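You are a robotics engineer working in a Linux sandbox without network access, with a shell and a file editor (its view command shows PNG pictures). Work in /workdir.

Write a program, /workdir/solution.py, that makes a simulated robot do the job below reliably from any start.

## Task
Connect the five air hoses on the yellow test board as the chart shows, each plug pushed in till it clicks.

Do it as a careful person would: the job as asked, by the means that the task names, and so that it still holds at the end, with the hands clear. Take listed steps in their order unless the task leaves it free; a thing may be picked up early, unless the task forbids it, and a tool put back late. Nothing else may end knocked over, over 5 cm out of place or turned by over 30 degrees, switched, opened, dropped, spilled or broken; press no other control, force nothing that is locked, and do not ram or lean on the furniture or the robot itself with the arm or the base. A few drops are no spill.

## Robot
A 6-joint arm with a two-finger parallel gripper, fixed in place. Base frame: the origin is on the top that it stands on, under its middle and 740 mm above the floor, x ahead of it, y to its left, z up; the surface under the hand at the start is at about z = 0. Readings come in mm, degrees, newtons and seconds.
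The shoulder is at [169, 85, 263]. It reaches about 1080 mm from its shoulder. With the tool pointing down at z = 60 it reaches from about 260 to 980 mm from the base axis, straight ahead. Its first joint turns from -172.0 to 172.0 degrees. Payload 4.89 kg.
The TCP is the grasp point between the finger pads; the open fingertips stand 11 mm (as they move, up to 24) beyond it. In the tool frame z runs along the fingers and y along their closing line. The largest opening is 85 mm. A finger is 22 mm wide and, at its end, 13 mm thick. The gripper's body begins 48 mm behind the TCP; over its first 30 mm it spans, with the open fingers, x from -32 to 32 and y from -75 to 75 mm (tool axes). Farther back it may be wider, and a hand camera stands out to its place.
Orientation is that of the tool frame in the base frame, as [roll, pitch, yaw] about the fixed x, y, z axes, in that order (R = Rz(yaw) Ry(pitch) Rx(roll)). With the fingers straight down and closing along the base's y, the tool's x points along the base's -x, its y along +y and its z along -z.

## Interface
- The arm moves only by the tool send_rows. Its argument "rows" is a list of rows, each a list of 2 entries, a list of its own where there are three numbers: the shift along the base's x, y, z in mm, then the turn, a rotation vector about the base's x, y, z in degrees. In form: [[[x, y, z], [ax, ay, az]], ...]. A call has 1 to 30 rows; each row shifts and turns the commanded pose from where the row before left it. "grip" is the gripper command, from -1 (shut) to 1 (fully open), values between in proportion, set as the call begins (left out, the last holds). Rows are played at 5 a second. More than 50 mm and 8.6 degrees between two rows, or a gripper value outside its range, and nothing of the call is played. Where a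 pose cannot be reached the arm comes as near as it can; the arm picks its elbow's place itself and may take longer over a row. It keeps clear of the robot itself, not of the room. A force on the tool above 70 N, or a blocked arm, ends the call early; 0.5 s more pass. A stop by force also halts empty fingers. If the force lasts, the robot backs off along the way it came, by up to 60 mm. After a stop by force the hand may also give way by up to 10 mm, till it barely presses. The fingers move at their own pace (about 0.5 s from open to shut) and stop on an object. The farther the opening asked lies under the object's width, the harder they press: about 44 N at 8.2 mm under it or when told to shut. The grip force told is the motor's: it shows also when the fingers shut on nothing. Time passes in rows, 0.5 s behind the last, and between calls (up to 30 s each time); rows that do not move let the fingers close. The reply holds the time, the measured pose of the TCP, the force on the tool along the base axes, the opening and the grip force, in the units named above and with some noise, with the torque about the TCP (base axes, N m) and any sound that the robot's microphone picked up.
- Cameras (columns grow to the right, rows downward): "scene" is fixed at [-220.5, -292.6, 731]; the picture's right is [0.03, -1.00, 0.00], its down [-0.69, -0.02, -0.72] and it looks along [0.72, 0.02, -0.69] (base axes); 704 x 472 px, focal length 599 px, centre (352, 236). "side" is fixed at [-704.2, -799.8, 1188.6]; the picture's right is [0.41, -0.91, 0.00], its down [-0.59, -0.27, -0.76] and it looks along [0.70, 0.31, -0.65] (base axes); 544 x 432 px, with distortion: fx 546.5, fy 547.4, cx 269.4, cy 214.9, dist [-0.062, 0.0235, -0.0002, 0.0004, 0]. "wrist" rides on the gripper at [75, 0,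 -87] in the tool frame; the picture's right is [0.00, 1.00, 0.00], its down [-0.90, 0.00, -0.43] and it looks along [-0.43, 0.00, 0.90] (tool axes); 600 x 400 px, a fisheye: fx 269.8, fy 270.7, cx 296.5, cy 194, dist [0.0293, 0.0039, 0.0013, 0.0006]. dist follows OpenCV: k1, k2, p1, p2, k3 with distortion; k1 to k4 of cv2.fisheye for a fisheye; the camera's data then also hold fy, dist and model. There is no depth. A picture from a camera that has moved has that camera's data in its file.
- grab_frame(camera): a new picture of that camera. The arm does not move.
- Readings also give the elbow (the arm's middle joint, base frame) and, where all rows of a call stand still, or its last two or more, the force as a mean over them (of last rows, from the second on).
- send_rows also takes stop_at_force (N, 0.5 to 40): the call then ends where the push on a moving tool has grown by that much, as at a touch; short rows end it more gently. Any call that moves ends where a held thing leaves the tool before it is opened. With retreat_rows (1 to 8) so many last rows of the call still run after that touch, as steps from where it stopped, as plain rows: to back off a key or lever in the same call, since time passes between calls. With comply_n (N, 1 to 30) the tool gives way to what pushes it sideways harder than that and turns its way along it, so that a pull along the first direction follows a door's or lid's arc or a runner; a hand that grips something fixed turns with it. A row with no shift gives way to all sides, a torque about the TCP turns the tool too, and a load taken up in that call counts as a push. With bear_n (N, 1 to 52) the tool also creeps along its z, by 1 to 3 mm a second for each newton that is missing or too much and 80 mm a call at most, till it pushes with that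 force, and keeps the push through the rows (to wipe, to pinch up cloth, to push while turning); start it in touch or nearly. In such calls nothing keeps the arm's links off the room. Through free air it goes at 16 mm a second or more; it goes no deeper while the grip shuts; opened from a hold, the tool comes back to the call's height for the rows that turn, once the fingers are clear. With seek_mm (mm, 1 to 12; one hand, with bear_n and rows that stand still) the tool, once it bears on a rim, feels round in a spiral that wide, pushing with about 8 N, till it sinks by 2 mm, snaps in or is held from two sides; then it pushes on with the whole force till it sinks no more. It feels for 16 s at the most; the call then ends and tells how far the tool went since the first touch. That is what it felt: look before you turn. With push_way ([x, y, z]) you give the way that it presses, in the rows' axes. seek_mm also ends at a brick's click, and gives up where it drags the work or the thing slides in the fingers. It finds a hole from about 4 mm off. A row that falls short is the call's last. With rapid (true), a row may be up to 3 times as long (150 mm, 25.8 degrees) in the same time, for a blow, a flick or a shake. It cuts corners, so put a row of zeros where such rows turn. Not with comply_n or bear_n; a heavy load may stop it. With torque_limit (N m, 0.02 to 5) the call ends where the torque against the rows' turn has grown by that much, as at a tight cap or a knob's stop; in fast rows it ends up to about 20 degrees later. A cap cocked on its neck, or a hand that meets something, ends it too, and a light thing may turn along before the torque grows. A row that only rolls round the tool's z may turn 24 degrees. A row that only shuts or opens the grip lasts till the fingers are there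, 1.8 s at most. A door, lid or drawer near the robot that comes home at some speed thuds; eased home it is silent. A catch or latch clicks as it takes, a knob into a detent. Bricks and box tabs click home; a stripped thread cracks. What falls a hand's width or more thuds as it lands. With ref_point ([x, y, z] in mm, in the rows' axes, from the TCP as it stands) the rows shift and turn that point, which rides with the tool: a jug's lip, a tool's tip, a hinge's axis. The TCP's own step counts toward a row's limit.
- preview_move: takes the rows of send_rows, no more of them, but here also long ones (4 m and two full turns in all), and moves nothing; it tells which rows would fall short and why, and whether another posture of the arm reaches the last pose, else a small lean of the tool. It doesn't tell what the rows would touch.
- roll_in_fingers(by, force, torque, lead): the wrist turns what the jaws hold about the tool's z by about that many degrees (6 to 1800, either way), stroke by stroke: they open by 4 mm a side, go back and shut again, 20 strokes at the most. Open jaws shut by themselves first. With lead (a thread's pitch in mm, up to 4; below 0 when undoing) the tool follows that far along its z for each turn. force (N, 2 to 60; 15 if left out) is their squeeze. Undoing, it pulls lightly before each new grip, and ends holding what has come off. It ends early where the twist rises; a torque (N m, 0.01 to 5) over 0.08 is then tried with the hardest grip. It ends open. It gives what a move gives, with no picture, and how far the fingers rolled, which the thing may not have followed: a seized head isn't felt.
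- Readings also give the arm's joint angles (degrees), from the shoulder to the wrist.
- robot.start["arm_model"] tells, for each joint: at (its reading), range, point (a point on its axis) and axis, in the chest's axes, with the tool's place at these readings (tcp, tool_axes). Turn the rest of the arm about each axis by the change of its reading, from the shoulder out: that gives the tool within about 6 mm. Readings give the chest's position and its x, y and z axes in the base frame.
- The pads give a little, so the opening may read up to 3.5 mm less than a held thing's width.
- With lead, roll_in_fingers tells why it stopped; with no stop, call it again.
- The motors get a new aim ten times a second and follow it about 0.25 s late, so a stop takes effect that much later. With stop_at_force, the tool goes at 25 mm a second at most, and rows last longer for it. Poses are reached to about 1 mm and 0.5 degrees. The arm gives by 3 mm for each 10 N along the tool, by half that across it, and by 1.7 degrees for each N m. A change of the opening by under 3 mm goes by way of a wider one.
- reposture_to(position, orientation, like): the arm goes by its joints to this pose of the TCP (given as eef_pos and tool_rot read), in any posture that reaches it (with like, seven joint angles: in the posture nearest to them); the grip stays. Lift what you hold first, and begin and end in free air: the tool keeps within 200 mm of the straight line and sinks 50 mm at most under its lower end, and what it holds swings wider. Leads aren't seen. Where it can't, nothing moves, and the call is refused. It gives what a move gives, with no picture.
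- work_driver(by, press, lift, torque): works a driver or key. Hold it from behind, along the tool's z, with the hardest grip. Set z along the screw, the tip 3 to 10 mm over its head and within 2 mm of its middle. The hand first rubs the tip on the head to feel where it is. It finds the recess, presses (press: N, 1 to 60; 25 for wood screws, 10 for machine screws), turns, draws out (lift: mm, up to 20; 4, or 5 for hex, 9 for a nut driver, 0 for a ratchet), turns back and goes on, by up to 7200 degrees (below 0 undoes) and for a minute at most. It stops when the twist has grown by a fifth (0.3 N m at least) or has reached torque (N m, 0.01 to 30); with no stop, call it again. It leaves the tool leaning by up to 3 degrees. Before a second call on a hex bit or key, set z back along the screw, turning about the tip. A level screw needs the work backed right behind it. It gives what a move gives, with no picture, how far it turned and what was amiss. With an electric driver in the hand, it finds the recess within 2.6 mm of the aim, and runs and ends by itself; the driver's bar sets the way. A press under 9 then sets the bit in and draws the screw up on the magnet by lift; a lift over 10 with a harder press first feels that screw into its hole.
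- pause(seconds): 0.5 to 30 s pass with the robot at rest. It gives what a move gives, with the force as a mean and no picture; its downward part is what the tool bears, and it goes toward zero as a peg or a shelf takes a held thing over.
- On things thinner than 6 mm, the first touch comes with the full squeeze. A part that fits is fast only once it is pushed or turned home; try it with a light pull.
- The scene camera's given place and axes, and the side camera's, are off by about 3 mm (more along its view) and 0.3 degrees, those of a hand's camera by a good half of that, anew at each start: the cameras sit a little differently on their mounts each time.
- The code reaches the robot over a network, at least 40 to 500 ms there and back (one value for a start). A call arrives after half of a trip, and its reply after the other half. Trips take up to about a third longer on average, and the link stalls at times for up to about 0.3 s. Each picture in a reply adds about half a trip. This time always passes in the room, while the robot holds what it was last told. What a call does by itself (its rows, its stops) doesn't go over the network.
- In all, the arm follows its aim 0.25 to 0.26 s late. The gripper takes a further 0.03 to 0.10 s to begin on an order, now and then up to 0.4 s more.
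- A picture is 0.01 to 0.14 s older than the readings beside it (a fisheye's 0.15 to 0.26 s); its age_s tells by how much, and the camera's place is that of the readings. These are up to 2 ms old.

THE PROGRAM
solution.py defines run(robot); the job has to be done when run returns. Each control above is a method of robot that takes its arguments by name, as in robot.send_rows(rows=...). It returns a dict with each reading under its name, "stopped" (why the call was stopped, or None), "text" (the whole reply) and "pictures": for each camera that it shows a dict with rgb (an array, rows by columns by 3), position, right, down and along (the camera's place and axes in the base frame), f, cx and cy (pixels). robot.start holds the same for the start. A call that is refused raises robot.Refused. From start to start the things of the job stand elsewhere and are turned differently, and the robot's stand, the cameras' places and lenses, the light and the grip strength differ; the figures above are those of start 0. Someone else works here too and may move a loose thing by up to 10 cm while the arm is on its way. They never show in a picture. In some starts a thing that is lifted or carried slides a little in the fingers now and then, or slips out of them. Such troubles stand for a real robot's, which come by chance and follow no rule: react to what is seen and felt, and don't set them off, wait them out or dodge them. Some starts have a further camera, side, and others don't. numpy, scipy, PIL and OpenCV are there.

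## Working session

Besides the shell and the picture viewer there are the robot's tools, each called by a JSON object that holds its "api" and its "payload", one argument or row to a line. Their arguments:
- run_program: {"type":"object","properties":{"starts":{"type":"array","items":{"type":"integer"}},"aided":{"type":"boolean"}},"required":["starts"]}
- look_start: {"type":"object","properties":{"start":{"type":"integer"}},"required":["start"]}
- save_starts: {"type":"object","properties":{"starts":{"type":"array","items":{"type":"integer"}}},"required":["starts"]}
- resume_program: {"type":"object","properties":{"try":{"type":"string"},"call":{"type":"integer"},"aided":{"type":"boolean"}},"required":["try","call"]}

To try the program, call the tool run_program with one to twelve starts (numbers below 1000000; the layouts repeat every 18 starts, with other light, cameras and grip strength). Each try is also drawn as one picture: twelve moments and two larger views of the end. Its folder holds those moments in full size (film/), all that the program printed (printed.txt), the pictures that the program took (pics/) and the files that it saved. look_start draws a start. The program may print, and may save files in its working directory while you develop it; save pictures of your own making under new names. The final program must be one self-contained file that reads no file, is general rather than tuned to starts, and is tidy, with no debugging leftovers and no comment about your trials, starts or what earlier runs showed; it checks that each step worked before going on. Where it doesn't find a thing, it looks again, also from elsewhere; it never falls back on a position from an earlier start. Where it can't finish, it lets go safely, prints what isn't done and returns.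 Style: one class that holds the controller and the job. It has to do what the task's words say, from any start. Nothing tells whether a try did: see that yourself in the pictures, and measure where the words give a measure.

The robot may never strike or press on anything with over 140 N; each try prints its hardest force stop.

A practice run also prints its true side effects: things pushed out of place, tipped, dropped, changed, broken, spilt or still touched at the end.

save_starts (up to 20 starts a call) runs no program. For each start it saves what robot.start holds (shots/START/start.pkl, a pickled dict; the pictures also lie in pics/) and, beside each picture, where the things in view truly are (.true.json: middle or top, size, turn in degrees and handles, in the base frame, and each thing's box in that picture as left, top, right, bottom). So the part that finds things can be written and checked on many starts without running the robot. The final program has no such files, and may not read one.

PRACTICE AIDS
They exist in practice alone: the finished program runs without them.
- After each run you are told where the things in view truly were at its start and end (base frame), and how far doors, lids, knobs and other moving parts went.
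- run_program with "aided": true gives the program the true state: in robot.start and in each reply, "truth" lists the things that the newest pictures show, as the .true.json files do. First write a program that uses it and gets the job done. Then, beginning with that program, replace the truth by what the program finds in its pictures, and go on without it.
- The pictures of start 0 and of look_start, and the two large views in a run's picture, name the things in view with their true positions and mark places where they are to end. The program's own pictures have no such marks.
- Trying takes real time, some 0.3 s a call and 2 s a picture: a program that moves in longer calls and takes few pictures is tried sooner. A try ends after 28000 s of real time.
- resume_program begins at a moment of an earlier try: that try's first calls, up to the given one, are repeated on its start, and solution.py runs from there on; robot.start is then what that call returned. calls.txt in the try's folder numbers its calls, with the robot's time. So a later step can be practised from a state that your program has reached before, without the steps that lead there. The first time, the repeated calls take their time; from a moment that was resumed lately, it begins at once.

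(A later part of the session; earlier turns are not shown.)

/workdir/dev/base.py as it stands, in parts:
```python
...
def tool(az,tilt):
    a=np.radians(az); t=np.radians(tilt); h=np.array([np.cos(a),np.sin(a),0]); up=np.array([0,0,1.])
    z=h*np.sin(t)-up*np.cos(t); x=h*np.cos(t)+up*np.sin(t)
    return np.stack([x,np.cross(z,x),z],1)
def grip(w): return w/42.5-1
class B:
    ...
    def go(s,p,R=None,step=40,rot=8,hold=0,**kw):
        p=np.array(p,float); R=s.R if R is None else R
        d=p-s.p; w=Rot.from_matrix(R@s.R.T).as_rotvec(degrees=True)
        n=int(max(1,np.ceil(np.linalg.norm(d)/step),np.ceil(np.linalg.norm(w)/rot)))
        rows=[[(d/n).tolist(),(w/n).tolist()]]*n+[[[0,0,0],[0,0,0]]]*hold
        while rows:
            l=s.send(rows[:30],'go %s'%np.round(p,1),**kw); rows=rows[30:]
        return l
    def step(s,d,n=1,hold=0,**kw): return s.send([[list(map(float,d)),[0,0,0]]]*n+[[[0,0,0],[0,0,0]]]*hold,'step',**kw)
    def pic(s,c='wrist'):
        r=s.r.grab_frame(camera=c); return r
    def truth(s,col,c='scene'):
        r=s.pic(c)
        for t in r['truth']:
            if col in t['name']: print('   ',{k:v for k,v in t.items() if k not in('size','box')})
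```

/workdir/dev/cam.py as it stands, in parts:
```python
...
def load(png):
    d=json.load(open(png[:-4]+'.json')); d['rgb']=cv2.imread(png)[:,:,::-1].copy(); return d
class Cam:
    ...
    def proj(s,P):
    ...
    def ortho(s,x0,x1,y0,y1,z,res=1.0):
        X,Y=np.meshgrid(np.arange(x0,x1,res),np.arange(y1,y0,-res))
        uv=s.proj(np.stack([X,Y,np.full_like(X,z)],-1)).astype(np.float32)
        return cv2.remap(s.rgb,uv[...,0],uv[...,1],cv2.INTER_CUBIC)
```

View /tmp/a.png

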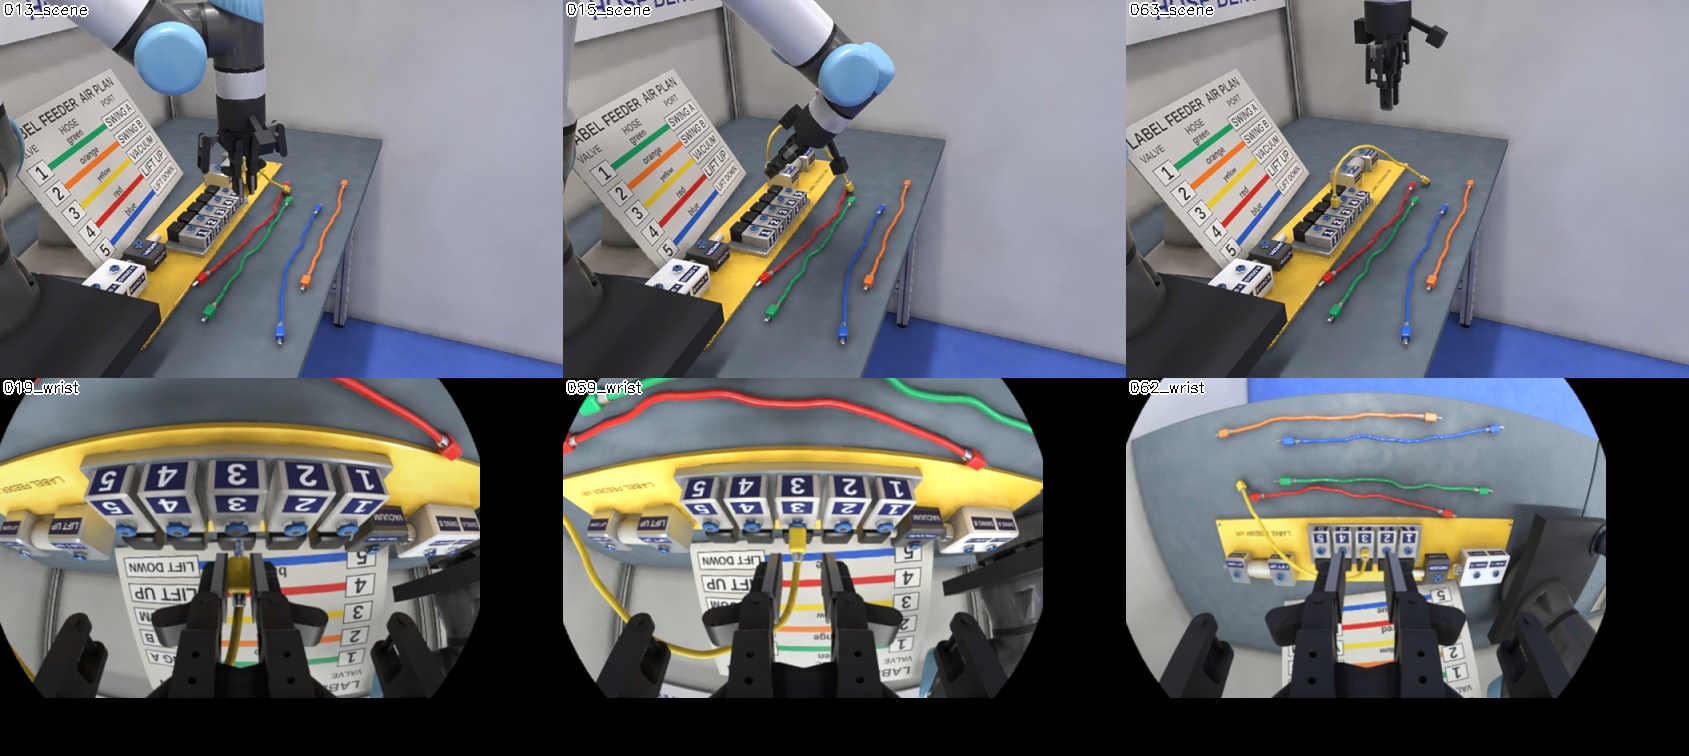

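```bash
cd /workdir; tail -2 runs/007_start1/calls.txt; cat >> dev/base.py <<'EOF'
UP=np.array([0,0,1.])
def find(b,col,near):
    T=b.pic('scene')['truth']
    pl=min([t for t in T if t['name']==col+' hose plug'],key=lambda t:np.linalg.norm(np.array(t['centre'])-near)); ho=[t for t in T if t['name']==col+' air hose'][0]
    c=np.array(pl['centre']); e=min(np.array(ho['corners']),key=lambda q:np.linalg.norm(q-c)); a=c-e; a/=np.linalg.norm(a)
    return c-a*2.5,a
def pick(b,C,a,th=42,far=60):
    az=np.degrees(np.arctan2(a[1],a[0])); pitch=np.degrees(np.arcsin(-a[2]))
    R=tool(az,90-th-pitch); loc=np.array([-5.3,0,20.3]) if pitch<10 else np.array([-3.,0,18])
    tcp=C-R@loc
    b.go(tcp-R[:,2]*far+[0,0,20],R,grip=grip(30),hold=1); b.pic()
    b.go(tcp-R[:,2]*10,R,hold=1)
    b.go(tcp,R,step=5,hold=1,stop_at_force=5)
    b.step([0,0,0],4,grip=-1); b.pic()
    return b.R.T@(C-b.p)
EOF
cat dev/base.py > solution.py; cat >> solution.py <<'EOF'
def run(robot):
    b=B(robot); b.step([0,0,0],1); th=42
    C,a=find(b,'yellow',np.array([718,-250,16])); print(C,a)
    b.go([650,-250,250],tool(300,0))
    az=np.degrees(np.arctan2(a[1],a[0]))
    a=np.array([np.cos(np.radians(-42))*np.hypot(*a[:2]),np.sin(np.radians(-42))*np.hypot(*a[:2]),a[2]])
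    loc=pick(b,C,a); print(loc, b.last['joint angles'])
    b.go([640,-260,130],tool(300,-25),step=20,hold=1); b.truth('yellow')
    b.go([500,-310,150],tool(270,-42),step=20,hold=1); b.truth('yellow')
    b.go([370,-250,150],tool(260,-42),step=20,hold=1); b.truth('yellow')
    S=np.array([329.6,-60,48.])+[0,-3,0]
    R=tool(260,-th)
    def at(h): return S+UP*(h+23.5)-R@loc
    b.go(at(40),R,step=20,hold=2); b.truth('yellow'); b.pic(); b.pic('side')
    b.go(at(3),R,step=15,hold=2)
    l=b.step([0,0,0],5,bear_n=14,seek_mm=5,push_way=[0,0,-1]); print(l['text'])
    b.truth('yellow')
    b.step([0,0,0],2)
    b.step([0,0,1],8,stop_at_force=10); b.step([0,0,0],2)
    b.step([0,0,0],4,grip=grip(24)); b.truth('yellow')
    b.go(b.p-b.R[:,2]*80,step=15,hold=2); b.truth('yellow'); b.pic('side')
    b.go([400,-300,250],tool(180,20))
    C,a=find(b,'orange',np.array([366,-364,7])); a[2]=0; a/=np.linalg.norm(a)
    loc=pick(b,C,a)
    b.go([450,-330,330],tool(180,20),step=25,hold=2); b.truth('orange'); b.truth('orange'); b.step([0,0,0],5); b.truth('orange')
    for az,t in [(180,0),(180,-20),(120,-20),(120,-42),(180,-42),(240,-42)]:
        b.go([450,-330,330],tool(az,t),step=25,rot=5,hold=5); print('HANG',az,t); b.truth('orange')
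    b.go([450,-330,330],tool(180,0),rot=5); b.go([366,-330,30],tool(180,48),step=15); b.step([0,0,0],4,grip=grip(24)); b.step([0,0,40],2)
EOF
```

```text
55 63.5 s grab_frame
56 63.8 s grab_frame
```

{"api": "resume_program", "payload": {
  "try": "007_start1",
  "call": 56,
  "aided": true
}}

```text
start 1: the program ran to its end; ended at 151 s after 59 calls; force stops 0; side effects: orange hose a on the floor; orange hose b on the floor; picture: runs/008_start1/film.png
truly, at the start (base frame, mm): green air hose middle [436.0, -244.0, 4.0]; green hose plug middle [245.0, -237.0, 7.0], turned -179.0 degrees; green hose plug middle [627.0, -252.0, 7.0], turned 175.0 degrees; orange air hose middle [557.0, -361.0, 4.0]; orange hose plug middle [366.0, -364.0, 7.0], turned 175.0 degrees; orange hose plug middle [748.0, -355.0, 7.0], turned -178.0 degrees; yellow air hose middle [471.0, -287.0, 4.0]; yellow hose plug middle [280.0, -289.0, 7.0], turned 174.0 degrees; yellow hose plug middle [662.0, -285.0, 7.0], turned 176.0 degrees; red air hose middle [505.0, -222.0, 4.0]; red hose plug middle [317.0, -187.0, 7.0], turned 170.0 degrees; red hose plug middle [695.0, -232.0, 7.0], turned 176.0 degrees; blue air hose middle [424.0, -328.0, 4.0]; blue hose plug middle [237.0, -360.0, 7.0], turned -149.0 degrees; blue hose plug middle [615.0, -324.0, 7.0], turned 152.0 degrees; air plan chart middle [431.0, 107.0, 133.0], turned 10.0 degrees
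truly, at the end (base frame, mm): green air hose middle [438.0, -244.0, 4.0]; green hose plug middle [247.0, -251.0, 7.0], turned -173.0 degrees; green hose plug middle [629.0, -239.0, 7.0], turned -154.0 degrees; orange air hose middle [349.0, -495.0, -613.0]; orange hose plug middle [457.0, -516.0, -510.0], turned -135.0 degrees; orange hose plug middle [292.0, -386.0, -729.0], turned -172.0 degrees; yellow air hose middle [360.0, -171.0, 99.0]; yellow hose plug middle [480.0, -129.0, 61.0], turned 89.0 degrees; yellow hose plug middle [220.0, -248.0, 13.0], turned -42.0 degrees; red air hose middle [505.0, -219.0, 4.0]; red hose plug middle [317.0, -187.0, 7.0], turned 165.0 degrees; red hose plug middle [695.0, -228.0, 7.0], turned 162.0 degrees; blue air hose middle [426.0, -331.0, 4.0]; blue hose plug middle [237.0, -358.0, 7.0], turned -157.0 degrees; blue hose plug middle [617.0, -323.0, 7.0], turned 155.0 degrees; air plan chart middle [458.0, 104.0, 133.0], turned 9.0 degrees
  {'name': 'orange hose plug', 'centre': [455.0, -339.0, 310.0], 'yaw': -60.0, 'tilt': 23, 'foot_top_z': [288.0, 332.0]}
    {'name': 'orange hose plug', 'centre': [533.0, -466.0, 74.0], 'yaw': -56.0, 'tilt': 4, 'foot_top_z': [53.0, 96.0]}
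go [ 450. -330.  330.] -> [449.9, -329.9, 330.4] [179.6, 42.0, 119.4] F [0.04, 0.09, -0.17] T [0.01, 0.03, -0.03] op 14.0 22.4 t 130.8 {}
HANG 120 -42
    {'name': 'orange air hose', 'centre': [508.0, -421.0, 273.0], 'corners': [[535.0, -462.0, 120.0], [535.0, -462.0, 120.0], [458.0, -345.0, 335.0], [458.0, -345.0, 335.0]], 'top_z': 370.0}
    {'name': 'orange hose plug', 'centre': [458.0, -345.0, 317.0], 'yaw': -60.0, 'tilt': 1, 'foot_top_z': [295.0, 338.0]}
    {'name': 'orange hose plug', 'centre': [536.0, -463.0, 101.0], 'yaw': -53.0, 'tilt': 5, 'foot_top_z': [79.0, 122.0]}
go [ 450. -330.  330.] -> [450.5, -329.8, 330.4] [180.0, 41.9, -179.7] F [-0.21, 0.18, -0.42] T [0.0, 0.07, 0.02] op 14.0 23.1 t 135.3 {}
HANG 180 -42
    {'name': 'orange air hose', 'centre': [556.0, -324.0, 268.0], 'corners': [[468.0, -330.0, 335.0], [602.0, -320.0, 113.0], [602.0, -320.0, 113.0], [468.0, -330.0, 335.0]], 'top_z': 368.0}
    {'name': 'orange hose plug', 'centre': [468.0, -330.0, 316.0], 'yaw': 0.0, 'tilt': 2, 'foot_top_z': [295.0, 338.0]}
    {'name': 'orange hose plug', 'centre': [603.0, -320.0, 94.0], 'yaw': 8.0, 'tilt': 4, 'foot_top_z': [72.0, 115.0]}
go [ 450. -330.  330.] -> [450.2, -329.7, 330.9] [-179.9, 42.1, -120.0] F [-0.12, 0.31, -0.26] T [0.02, 0.01, 0.0] op 14.0 22.5 t 139.7 {}
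HANG 240 -42
    {'name': 'orange air hose', 'centre': [496.0, -236.0, 266.0], 'corners': [[459.0, -315.0, 336.0], [514.0, -195.0, 110.0], [514.0, -195.0, 110.0], [459.0, -315.0, 336.0]], 'top_z': 368.0}
    {'name': 'orange hose plug', 'centre': [459.0, -315.0, 317.0], 'yaw': 59.0, 'tilt': 1, 'foot_top_z': [296.0, 338.0]}
    {'name': 'orange hose plug', 'centre': [515.0, -194.0, 91.0], 'yaw': 69.0, 'tilt': 4, 'foot_top_z': [70.0, 112.0]}
go [ 450. -330.  330.] -> [450.0, -330.3, 329.3] [-179.7, -0.1, -179.9] F [-0.7, -0.8, 0.7] T [0.0, 0.05, 0.01] op 14.0 22.5 t 143.6 {}
go [ 366. -330.   30.] -> [365.7, -331.0, 29.6] [-180.0, -47.9, 179.8] F [-0.6, -1.2, 1.7] T [-0.04, 0.0, -0.03] op 14.0 23.2 t 148.6 {}
step -> [365.8, -330.9, 29.1] [-180.0, -47.9, 179.8] F [-0.04, -0.24, 0.45] T [0.01, -0.02, -0.04] op 24.1 0.1 t 150.2 {}
step -> [365.6, -329.9, 109.4] [-179.8, -47.6, 179.8] F [0.3, -0.4, 0.3] T [0.0, -0.03, 0.04] op 24.1 0.1 t 151.2 {}
```

```bash
cd /workdir/runs/008* && sed -e "s/'name': //; s/'foot_top_z.*//; s/'corners.*'top_z/'top_z/" printed.txt | cut -c1-330 | head -n -12; ls pics | grep png | tr '\n' ' '
```

```text
step -> [480.6, -250.7, 300.2] [-179.7, 0.0, -90.2] F [0.05, -0.08, 0.01] T [0.02, 0.01, 0.0] op 23.8 0.0 t 64.4 {}
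[ 713.45492139 -253.96994759   17.67383516] [ 0.61803144 -0.41202096 -0.66953406]
go [ 650. -250.  250.] -> [651.4, -250.6, 249.7] [179.9, 0.0, -59.8] F [0.9, -0.6, 0.7] T [0.04, 0.0, -0.01] op 23.8 0.1 t 66.3 {}
go [ 709.6 -250.5  115.6] -> [707.7, -250.5, 115.7] [179.8, -6.0, -41.9] F [-0.4, -0.4, 0.5] T [0.01, -0.04, 0.02] op 29.9 0.1 t 68.0 {}
go [ 713.5 -254.    45.8] -> [713.9, -254.8, 47.6] [-179.7, -6.1, -42.0] F [-0.3, -0.4, -0.2] T [0.01, 0.0, 0.03] op 29.9 0.0 t 69.5 {}
go [ 714.3 -254.7   35.9] -> [714.0, -254.7, 35.4] [179.8, -5.8, -41.9] F [-0.4, 0.2, -1.2] T [-0.01, 0.02, 0.0] op 29.9 0.0 t 70.9 {}
step -> [714.0, -254.7, 35.5] [179.8, -5.8, -41.9] F [-0.1, -0.08, 0.28] T [0.0, 0.02, 0.0] op 14.1 22.9 t 72.6 {}
[-2.69013441 -0.24095538 17.64390426] [-31.9, 45.9, 0.0, 92.4, 144.0, 91.2, -170.0]
go [ 640. -260.  130.] -> [640.0, -260.5, 129.7] [179.8, 25.2, -60.2] F [-0.5, -0.2, -0.5] T [0.0, -0.01, -0.03] op 14.1 22.9 t 75.1 {}
    {'yellow air hose', 'centre': [549.0, -171.0, 175.0], 'top_z': 223.0}
    {'yellow hose plug', 'centre': [480.0, -129.0, 61.0], 'yaw': 90.0, 'tilt': 1, 
    {'yellow hose plug', 'centre': [635.0, -252.0, 112.0], 'yaw': -150.0, 'tilt': 18, 
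go [ 500. -310.  150.] -> [500.6, -309.1, 149.4] [-179.9, 41.9, -90.0] F [-0.3, 0.4, 0.1] T [-0.04, 0.0, 0.0] op 14.1 23.2 t 77.8 {}
    {'yellow air hose', 'centre': [488.0, -196.0, 188.0], 'top_z': 244.0}
    {'yellow hose plug', 'centre': [480.0, -129.0, 61.0], 'yaw': 90.0, 'tilt': 1, 
    {'yellow hose plug', 'centre': [501.0, -295.0, 135.0], 'yaw': 180.0, 'tilt': 1, 
go [ 370. -250.  150.] -> [369.5, -250.7, 149.5] [-180.0, 41.8, -100.2] F [-0.5, -0.4, -0.6] T [-0.01, 0.03, 0.0] op 14.1 22.7 t 80.5 {}
    {'yellow air hose', 'centre': [429.0, -163.0, 189.0], 'top_z': 248.0}
    {'yellow hose plug', 'centre': [480.0, -129.0, 61.0], 'yaw': 90.0, 'tilt': 0, 
    {'yellow hose plug', 'centre': [372.0, -237.0, 135.0], 'yaw': 170.0, 'tilt': 1, 
go [327.  -76.6 122.8] -> [326.7, -76.4, 123.1] [-179.9, 41.9, -99.8] F [0.01, -0.13, -0.18] T [-0.01, -0.01, -0.05] op 14.1 22.9 t 83.8 {}
    {'yellow air hose', 'centre': [416.0, -69.0, 170.0], 'top_z': 224.0}
    {'yellow hose plug', 'centre': [480.0, -129.0, 61.0], 'yaw': 89.0, 'tilt': 1, 
    {'yellow hose plug', 'centre': [329.0, -62.0, 109.0], 'yaw': 170.0, 'tilt': 1, 
go [327.  -76.6  85.8] -> [326.7, -75.9, 86.5] [-180.0, 42.1, -99.8] F [-0.36, 0.11, -0.68] T [0.02, 0.03, -0.01] op 14.1 22.1 t 86.3 {}
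step -> [327.5, -75.4, 70.5] [179.8, 45.1, -100.1] F [0.16, 0.21, 6.55] T [0.03, -0.03, -0.02] op 14.1 22.8 t 92.0 {'stopped': 'stopped in row 5: it sank and bears again, or is held from two sides; the commanded pose is now the measured one', 'the tool went since t
time_s: 92.0
eef_pos: [327.5, -75.4, 70.5]
tool_rot: [179.8, 45.1, -100.1]
force: [0.2, 0.3, 1.2]
mean force: [0.16, 0.21, 6.55]
torque: [0.03, -0.03, -0.02]
opening: 14.1
grasp_force: 22.8
joint angles: [-68.8, 14.2, 0.0, 145.9, 119.3, 68.6, -156.8]
elbow: [106.8, -97.2, 675.3]
joints allow a turn about the tool's z of: [330.0, -10.0]
the tool went since the first touch: [0.9, 0.7, -12.4]
chest position: [0.1, -0.1, 263.1]
chest axes: [[1.0, 0.0, 0.0], [0.0, 1.0, 0.0], [0.0, 0.0, 1.0]]
heard: snap
stopped in row 5: it sank and bears again, or is held from two sides; the commanded pose is now the measured one
    {'yellow air hose', 'centre': [409.0, -98.0, 154.0], 'top_z': 212.0}
    {'yellow hose plug', 'centre': [480.0, -129.0, 61.0], 'yaw': 89.0, 'tilt': 1, 
    {'yellow hose plug', 'centre': [330.0, -61.0, 57.0], 'yaw': 170.0, 'tilt': 2, 
step -> [327.5, -75.4, 70.5] [179.8, 45.1, -100.1] F [-0.06, 0.14, 0.87] T [0.0, 0.01, -0.03] op 14.1 22.6 t 93.3 {}
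step -> [327.4, -75.3, 78.3] [179.8, 45.0, -100.1] F [-0.3, -1.9, -2.1] T [-0.07, 0.01, -0.02] op 14.1 22.3 t 95.6 {}
step -> [327.4, -75.4, 78.3] [179.8, 45.0, -100.1] F [-0.15, -0.88, -2.69] T [-0.05, 0.01, -0.02] op 14.1 22.3 t 96.7 {}
step -> [327.4, -75.2, 78.8] [179.8, 45.0, -100.1] F [0.0, -0.02, -0.3] T [-0.02, -0.06, -0.06] op 24.1 0.1 t 98.3 {}
    {'yellow air hose', 'centre': [406.0, -103.0, 157.0], 'top_z': 213.0}
    {'yellow hose plug', 'centre': [480.0, -129.0, 61.0], 'yaw': 89.0, 'tilt': 1, 
    {'yellow hose plug', 'centre': [330.0, -63.0, 65.0], 'yaw': 78.0, 'tilt': 9, 
go [ 317.8 -130.9  135.4] -> [318.0, -131.5, 135.6] [179.8, 45.0, -100.1] F [-0.09, 0.13, 0.31] T [-0.01, 0.01, -0.04] op 24.1 0.1 t 100.9 {}
    {'yellow air hose', 'centre': [405.0, -101.0, 157.0], 'top_z': 213.0}
    {'yellow hose plug', 'centre': [480.0, -129.0, 61.0], 'yaw': 89.0, 'tilt': 1, 
    {'yellow hose plug', 'centre': [330.0, -63.0, 65.0], 'yaw': 65.0, 'tilt': 9, 
go [ 400. -300.  250.] -> [400.0, -300.1, 249.5] [179.9, -19.9, -179.9] F [0.3, -0.5, -0.1] T [0.02, 0.01, 0.02] op 24.1 0.1 t 104.6 {'heard': 'pop'}
go [ 424.6 -364.    84.7] -> [425.1, -363.5, 83.7] [179.9, -47.8, 180.0] F [-0.2, -1.2, 0.3] T [-0.04, -0.01, -0.02] op 30.1 0.0 t 106.7 {}
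go [ 387.5 -364.    31.2] -> [387.1, -364.1, 32.2] [-179.8, -48.2, 179.8] F [0.5, 0.9, -0.3] T [-0.04, 0.04, 0.01] op 30.1 0.0 t 108.4 {}
go [ 380.  -364.    24.5] -> [380.0, -364.4, 24.2] [-179.8, -48.2, 179.8] F [-0.7, -0.3, -0.7] T [-0.01, 0.03, 0.02] op 30.1 0.0 t 109.9 {}
step -> [380.2, -364.5, 24.7] [180.0, -47.7, 180.0] F [0.54, -0.42, 1.15] T [0.01, 0.02, 0.02] op 14.0 22.5 t 111.5 {}
go [ 450. -330.  330.] -> [448.4, -330.1, 329.7] [179.9, -20.3, 179.9] F [-0.12, -0.03, 0.0] T [0.0, 0.04, -0.02] op 14.0 23.1 t 115.5 {}
    {'orange air hose', 'centre': [563.0, -329.0, 214.0], 'top_z': 324.0}
    {'orange hose plug', 'centre': [444.0, -330.0, 308.0], 'yaw': -1.0, 'tilt': 63, 
    {'orange hose plug', 'centre': [611.0, -328.0, 35.0], 'yaw': 2.0, 'tilt': 5, 
    {'orange air hose', 'centre': [563.0, -329.0, 214.0], 'top_z': 324.0}
    {'orange hose plug', 'centre': [444.0, -330.0, 308.0], 'yaw': -1.0, 'tilt': 63, 
    {'orange hose plug', 'centre': [611.0, -328.0, 35.0], 'yaw': 2.0, 'tilt': 5, 
step -> [448.4, -330.1, 329.6] [179.9, -20.3, 179.9] F [0.14, -0.18, -0.13] T [0.0, 0.02, -0.03] op 14.0 22.7 t 117.6 {}
    {'orange air hose', 'centre': [563.0, -329.0, 214.0], 'top_z': 324.0}
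    {'orange hose plug', 'centre': [444.0, -330.0, 308.0], 'yaw': -1.0, 'tilt': 63, 
    {'orange hose plug', 'centre': [611.0, -328.0, 35.0], 'yaw': 2.0, 'tilt': 5, 
go [ 450. -330.  330.] -> [451.4, -329.8, 330.4] [-179.8, -0.3, -179.7] F [-0.17, 0.11, -0.19] T [0.0, 0.04, 0.0] op 14.0 23.2 t 120.5 {}
HANG 180 0
    {'orange air hose', 'centre': [568.0, -327.0, 234.0], 'top_z': 339.0}
    {'orange hose plug', 'centre': [455.0, -330.0, 308.0], 'yaw': 0.0, 'tilt': 43, 
    {'orange hose plug', 'centre': [614.0, -325.0, 56.0], 'yaw': 4.0, 'tilt': 4, 
go [ 450. -330.  330.] -> [449.7, -329.9, 329.4] [-180.0, 20.4, -179.9] F [-0.12, -0.07, -0.36] T [-0.01, 0.07, -0.02] op 14.0 22.6 t 123.4 {}
HANG 180 -20
    {'orange air hose', 'centre': [567.0, -326.0, 256.0], 'top_z': 355.0}
    {'orange hose plug', 'centre': [461.0, -330.0, 310.0], 'yaw': 0.0, 'tilt': 23, 
    {'orange hose plug', 'centre': [616.0, -324.0, 82.0], 'yaw': 4.0, 'tilt': 4, 
go [ 450. -330.  330.] -> [449.5, -329.7, 329.1] [179.9, 19.8, 120.0] F [0.14, 0.01, -0.53] T [0.04, 0.06, -0.01] op 14.0 23.1 t 127.9 {}
HANG 120 -20
    {'orange air hose', 'centre': [509.0, -427.0, 250.0], 'top_z': 353.0}
    {'orange hose plug', 'centre': [455.0, -339.0, 310.0], 'yaw': -60.0, 'tilt': 23, 
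    {'orange hose plug', 'centre': [533.0, -466.0, 74.0], 'yaw': -56.0, 'tilt': 4, 
go [ 450. -330.  330.] -> [449.9, -329.9, 330.4] [179.6, 42.0, 119.4] F [0.04, 0.09, -0.17] T [0.01, 0.03, -0.03] op 14.0 22.4 t 130.8 {}
HANG 120 -42
    {'orange air hose', 'centre': [508.0, -421.0, 273.0], 'top_z': 370.0}
    {'orange hose plug', 'centre': [458.0, -345.0, 317.0], 'yaw': -60.0, 'tilt': 1, 
    {'orange hose plug', 'centre': [536.0, -463.0, 101.0], 'yaw': -53.0, 'tilt': 5, 
go [ 450. -330.  330.] -> [450.5, -329.8, 330.4] [180.0, 41.9, -179.7] F [-0.21, 0.18, -0.42] T [0.0, 0.07, 0.02] op 14.0 23.1 t 135.3 {}
HANG 180 -42
067_side.png 069_scene.png 072_wrist.png 077_wrist.png 079_scene.png 081_scene.png 083_scene.png 085_scene.png 086_wrist.png 087_side.png 091_scene.png 097_scene.png 099_scene.png 100_side.png 102_scene.png 104_wrist.png 109_wrist.png 111_scene.png 112_scene.png 114_scene.png 116_scene.png 118_scene.png 120_scene.png 122_scene.png 124_scene.png 126_scene.png 
```

```bash
cd /workdir/dev && python3 -c "
from cam import *
out=[]
for i,c,z in [(9,'scene',0),(14,'scene',0),(10,'scene',0),(9,'scene',100),(14,'scene',100),(7,'scene',100)]:
    a=Cam(load(f'../shots/{i}/pics/000_{c}.png'))
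    im=a.ortho(-550,1450,-600,1200,z,4.0) if z==0 else a.ortho(-250,250,-225,225,z,1.0)
    im=(255*(im/255.)**0.7).astype(np.uint8)
    if z==0:
        for x in range(-400,1450,200): cv2.line(im,((x+550)//4,0),((x+550)//4,450),(255,0,0) if x==0 else (255,255,0),1) if x%400==0 else None
        for y in range(-400,1200,400): cv2.line(im,(0,(1200-y)//4),(500,(1200-y)//4),(255,0,0) if y==0 else (255,255,0),1)
    else:
        for x in range(-200,250,100): cv2.line(im,(x+250,0),(x+250,450),(255,0,0) if x==0 else (255,255,0),1); cv2.line(im,(0,225-x),(500,225-x),(255,0,0) if x==0 else (255,255,0),1)
    out.append(im)
cv2.imwrite('/tmp/a.png',np.vstack([np.hstack(out[:3]),np.hstack(out[3:])])[:,:,::-1])
for i in range(18): print(i,json.load(open(f'../shots/{i}/pics/000_scene.json'))['position'],json.load(open(f'../shots/{i}/pics/000_side.json'))['position'])
"
```

```text
0 [-220.5, -292.6, 731.0] [-704.2, -799.8, 1188.6]
1 [-263.8, -526.3, 542.8] [-159.2, -731.5, 1109.1]
2 [544.5, -181.4, 618.1] [809.3, 857.0, 642.9]
3 [532.3, -210.1, 605.6] [1615.5, -727.5, 1192.6]
4 [-96.7, -328.5, 398.5] [1229.6, -485.8, 790.3]
5 [660.5, -215.3, 438.1] [849.5, -64.7, 1068.4]
6 [595.6, -251.1, 417.7] [-254.5, 972.4, 785.5]
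7 [327.6, 406.7, 1068.3] [530.4, 942.6, 871.3]
8 [210.0, 743.2, 1402.4] [612.4, -133.5, 673.2]
9 [576.0, -428.7, 948.7] [-99.0, -720.7, 563.6]
10 [716.3, -342.3, 1018.4] [-68.1, -624.1, 870.7]
11 [129.3, 281.9, 740.1] [496.3, -328.7, 1034.0]
12 [8.6, -536.4, 456.0] [-258.3, -809.3, 1283.2]
13 [349.5, 282.0, 1072.4] [740.5, -482.6, 823.2]
14 [-7.1, 550.7, 1066.9] [524.0, -78.3, 827.5]
15 [777.3, -130.5, 331.6] [569.0, 75.8, 856.2]
16 [52.1, -208.6, 689.1] [1256.2, -424.8, 862.9]
17 [587.8, -268.3, 407.2] [573.5, -251.8, 1098.6]
```

View /tmp/a.png

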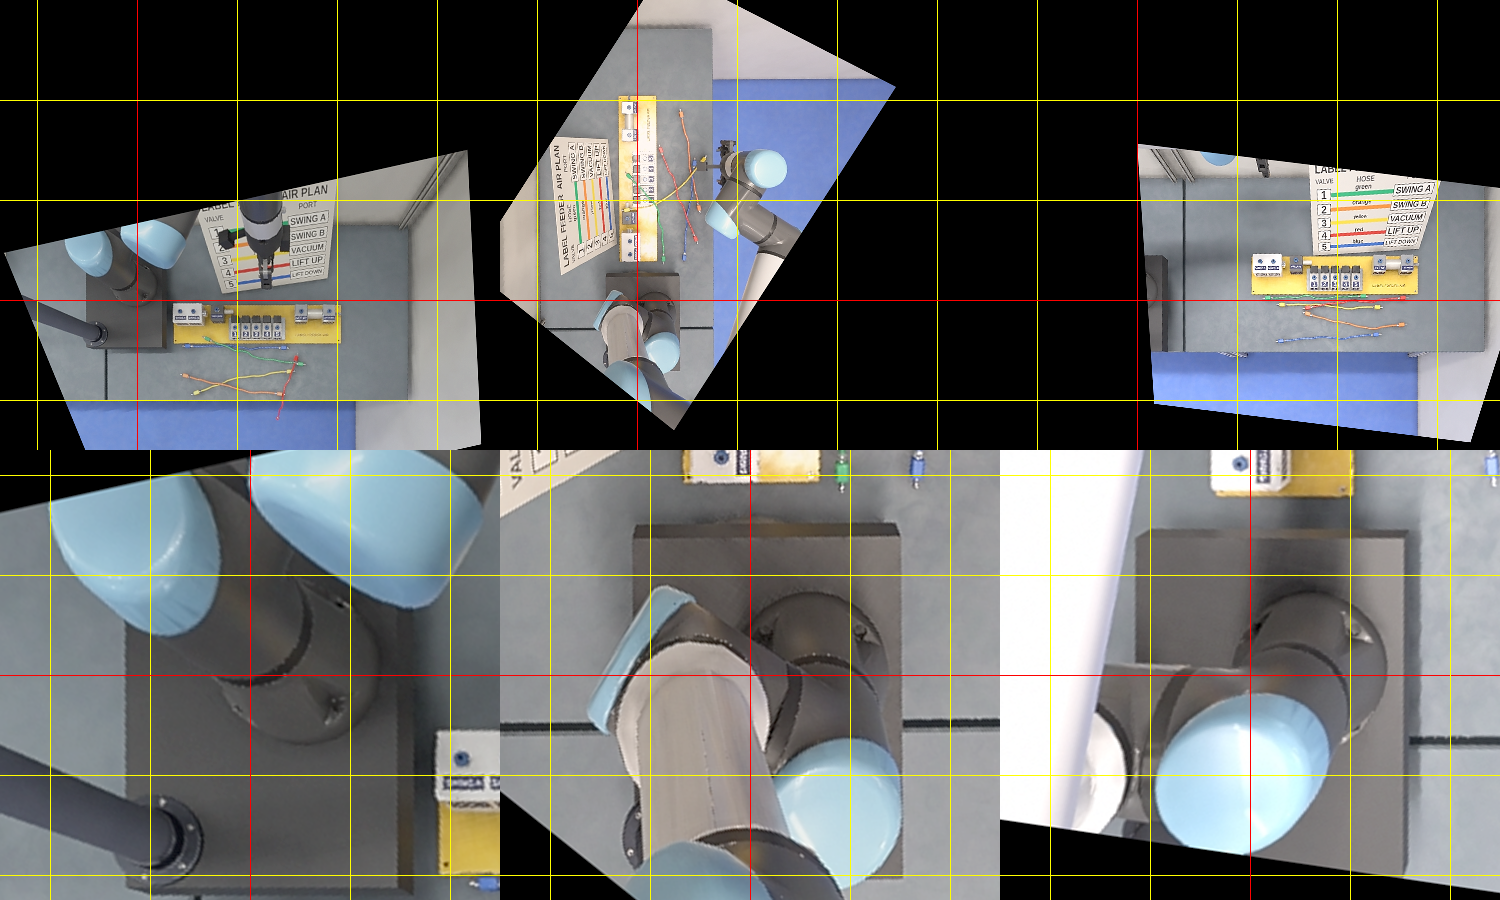

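```bash
cd /workdir/dev && python3 -c "
from cam import *
from scipy.spatial.transform import Rotation as Rot
def sl(png,p,rot,ax):
    a=Cam(load(png)); R=Rot.from_euler('xyz',rot,degrees=True).as_matrix()
    U,W=np.meshgrid(np.arange(-120,120,0.5),np.arange(-200,40,0.5))
    P=np.array(p)+U[...,None]*R[:,ax]+W[...,None]*R[:,2]
    uv=a.proj(P).astype(np.float32); im=cv2.remap(a.rgb,uv[...,0],uv[...,1],cv2.INTER_CUBIC); im=(255*(im/255.)**0.5).astype(np.uint8)
    for k in range(0,481,40):
        c=(255,0,0) if k%200==40 else (0,160,255); cv2.line(im,(k,0),(k,480),c); c=(255,0,0) if k%200==0 else (0,160,255); cv2.line(im,(0,k),(480,k),c)
    print(R.T@(a.p-p))
    return im
o=[sl('../runs/007_start1/pics/063_scene.png',[480.9,-250.2,300],[-179.8,-0.1,-90.2],0),sl('../shots/17/pics/000_scene.png',[254.0, 570.4, 279.9],[180,0,180],0),sl('../runs/007_start1/pics/013_scene.png',[380.4, -250.7, 180.1],[-179.9, -0.1, -135.1],1)]
cv2.imwrite('/tmp/a.png',np.hstack(o)[:,:,::-1])
S={}
for i in range(18):
  for cam in ['wrist']:
    a=Cam(load(f'../shots/{i}/pics/000_{cam}.png')); hsv=cv2.cvtColor(a.rgb.astype(np.float32)/255,cv2.COLOR_RGB2HSV)
    for t in json.load(open(f'../shots/{i}/pics/000_{cam}.true.json'))['things']:
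        if 'plug' in t['name']:
            u,v=np.round(a.proj(t['centre'])).astype(int)
            if 3<u<596 and 3<v<230:
                q=hsv[v-1:v+2,u-1:u+2].reshape(-1,3); q[:,0]=(q[:,0]+60)%360-60; m=np.median(q,0)
                if m[1]>0.3: S.setdefault(t['name'],[]).append(m)
for k,v in S.items(): print(k,len(v),np.percentile(v,[0,10,50,90,100],axis=0).T.round(2).tolist())
"
```

```text
[ 279.12114726  742.88133216 -244.90784284]
[-333.8 -838.7 -127.3]
[ 651.48276764  258.87256428 -362.01586835]
green hose plug 18 [[137.88, 139.59, 146.21, 150.19, 151.06], [0.32, 0.5, 0.65, 0.7, 0.71], [0.6, 0.64, 0.79, 0.95, 1.0]]
orange hose plug 15 [[21.05, 21.32, 24.96, 28.73, 30.0], [0.4, 0.48, 0.59, 0.69, 0.77], [0.57, 0.88, 1.0, 1.0, 1.0]]
yellow hose plug 14 [[46.08, 47.86, 53.6, 59.88, 60.0], [0.36, 0.45, 0.6, 0.67, 0.75], [0.78, 0.82, 0.99, 1.0, 1.0]]
red hose plug 17 [[-0.47, 0.9, 2.74, 4.68, 5.55], [0.42, 0.5, 0.67, 0.75, 0.78], [0.51, 0.79, 0.99, 1.0, 1.0]]
blue hose plug 14 [[220.0, 220.17, 221.18, 223.01, 224.0], [0.44, 0.5, 0.59, 0.67, 0.71], [0.6, 0.66, 0.95, 1.0, 1.0]]
```

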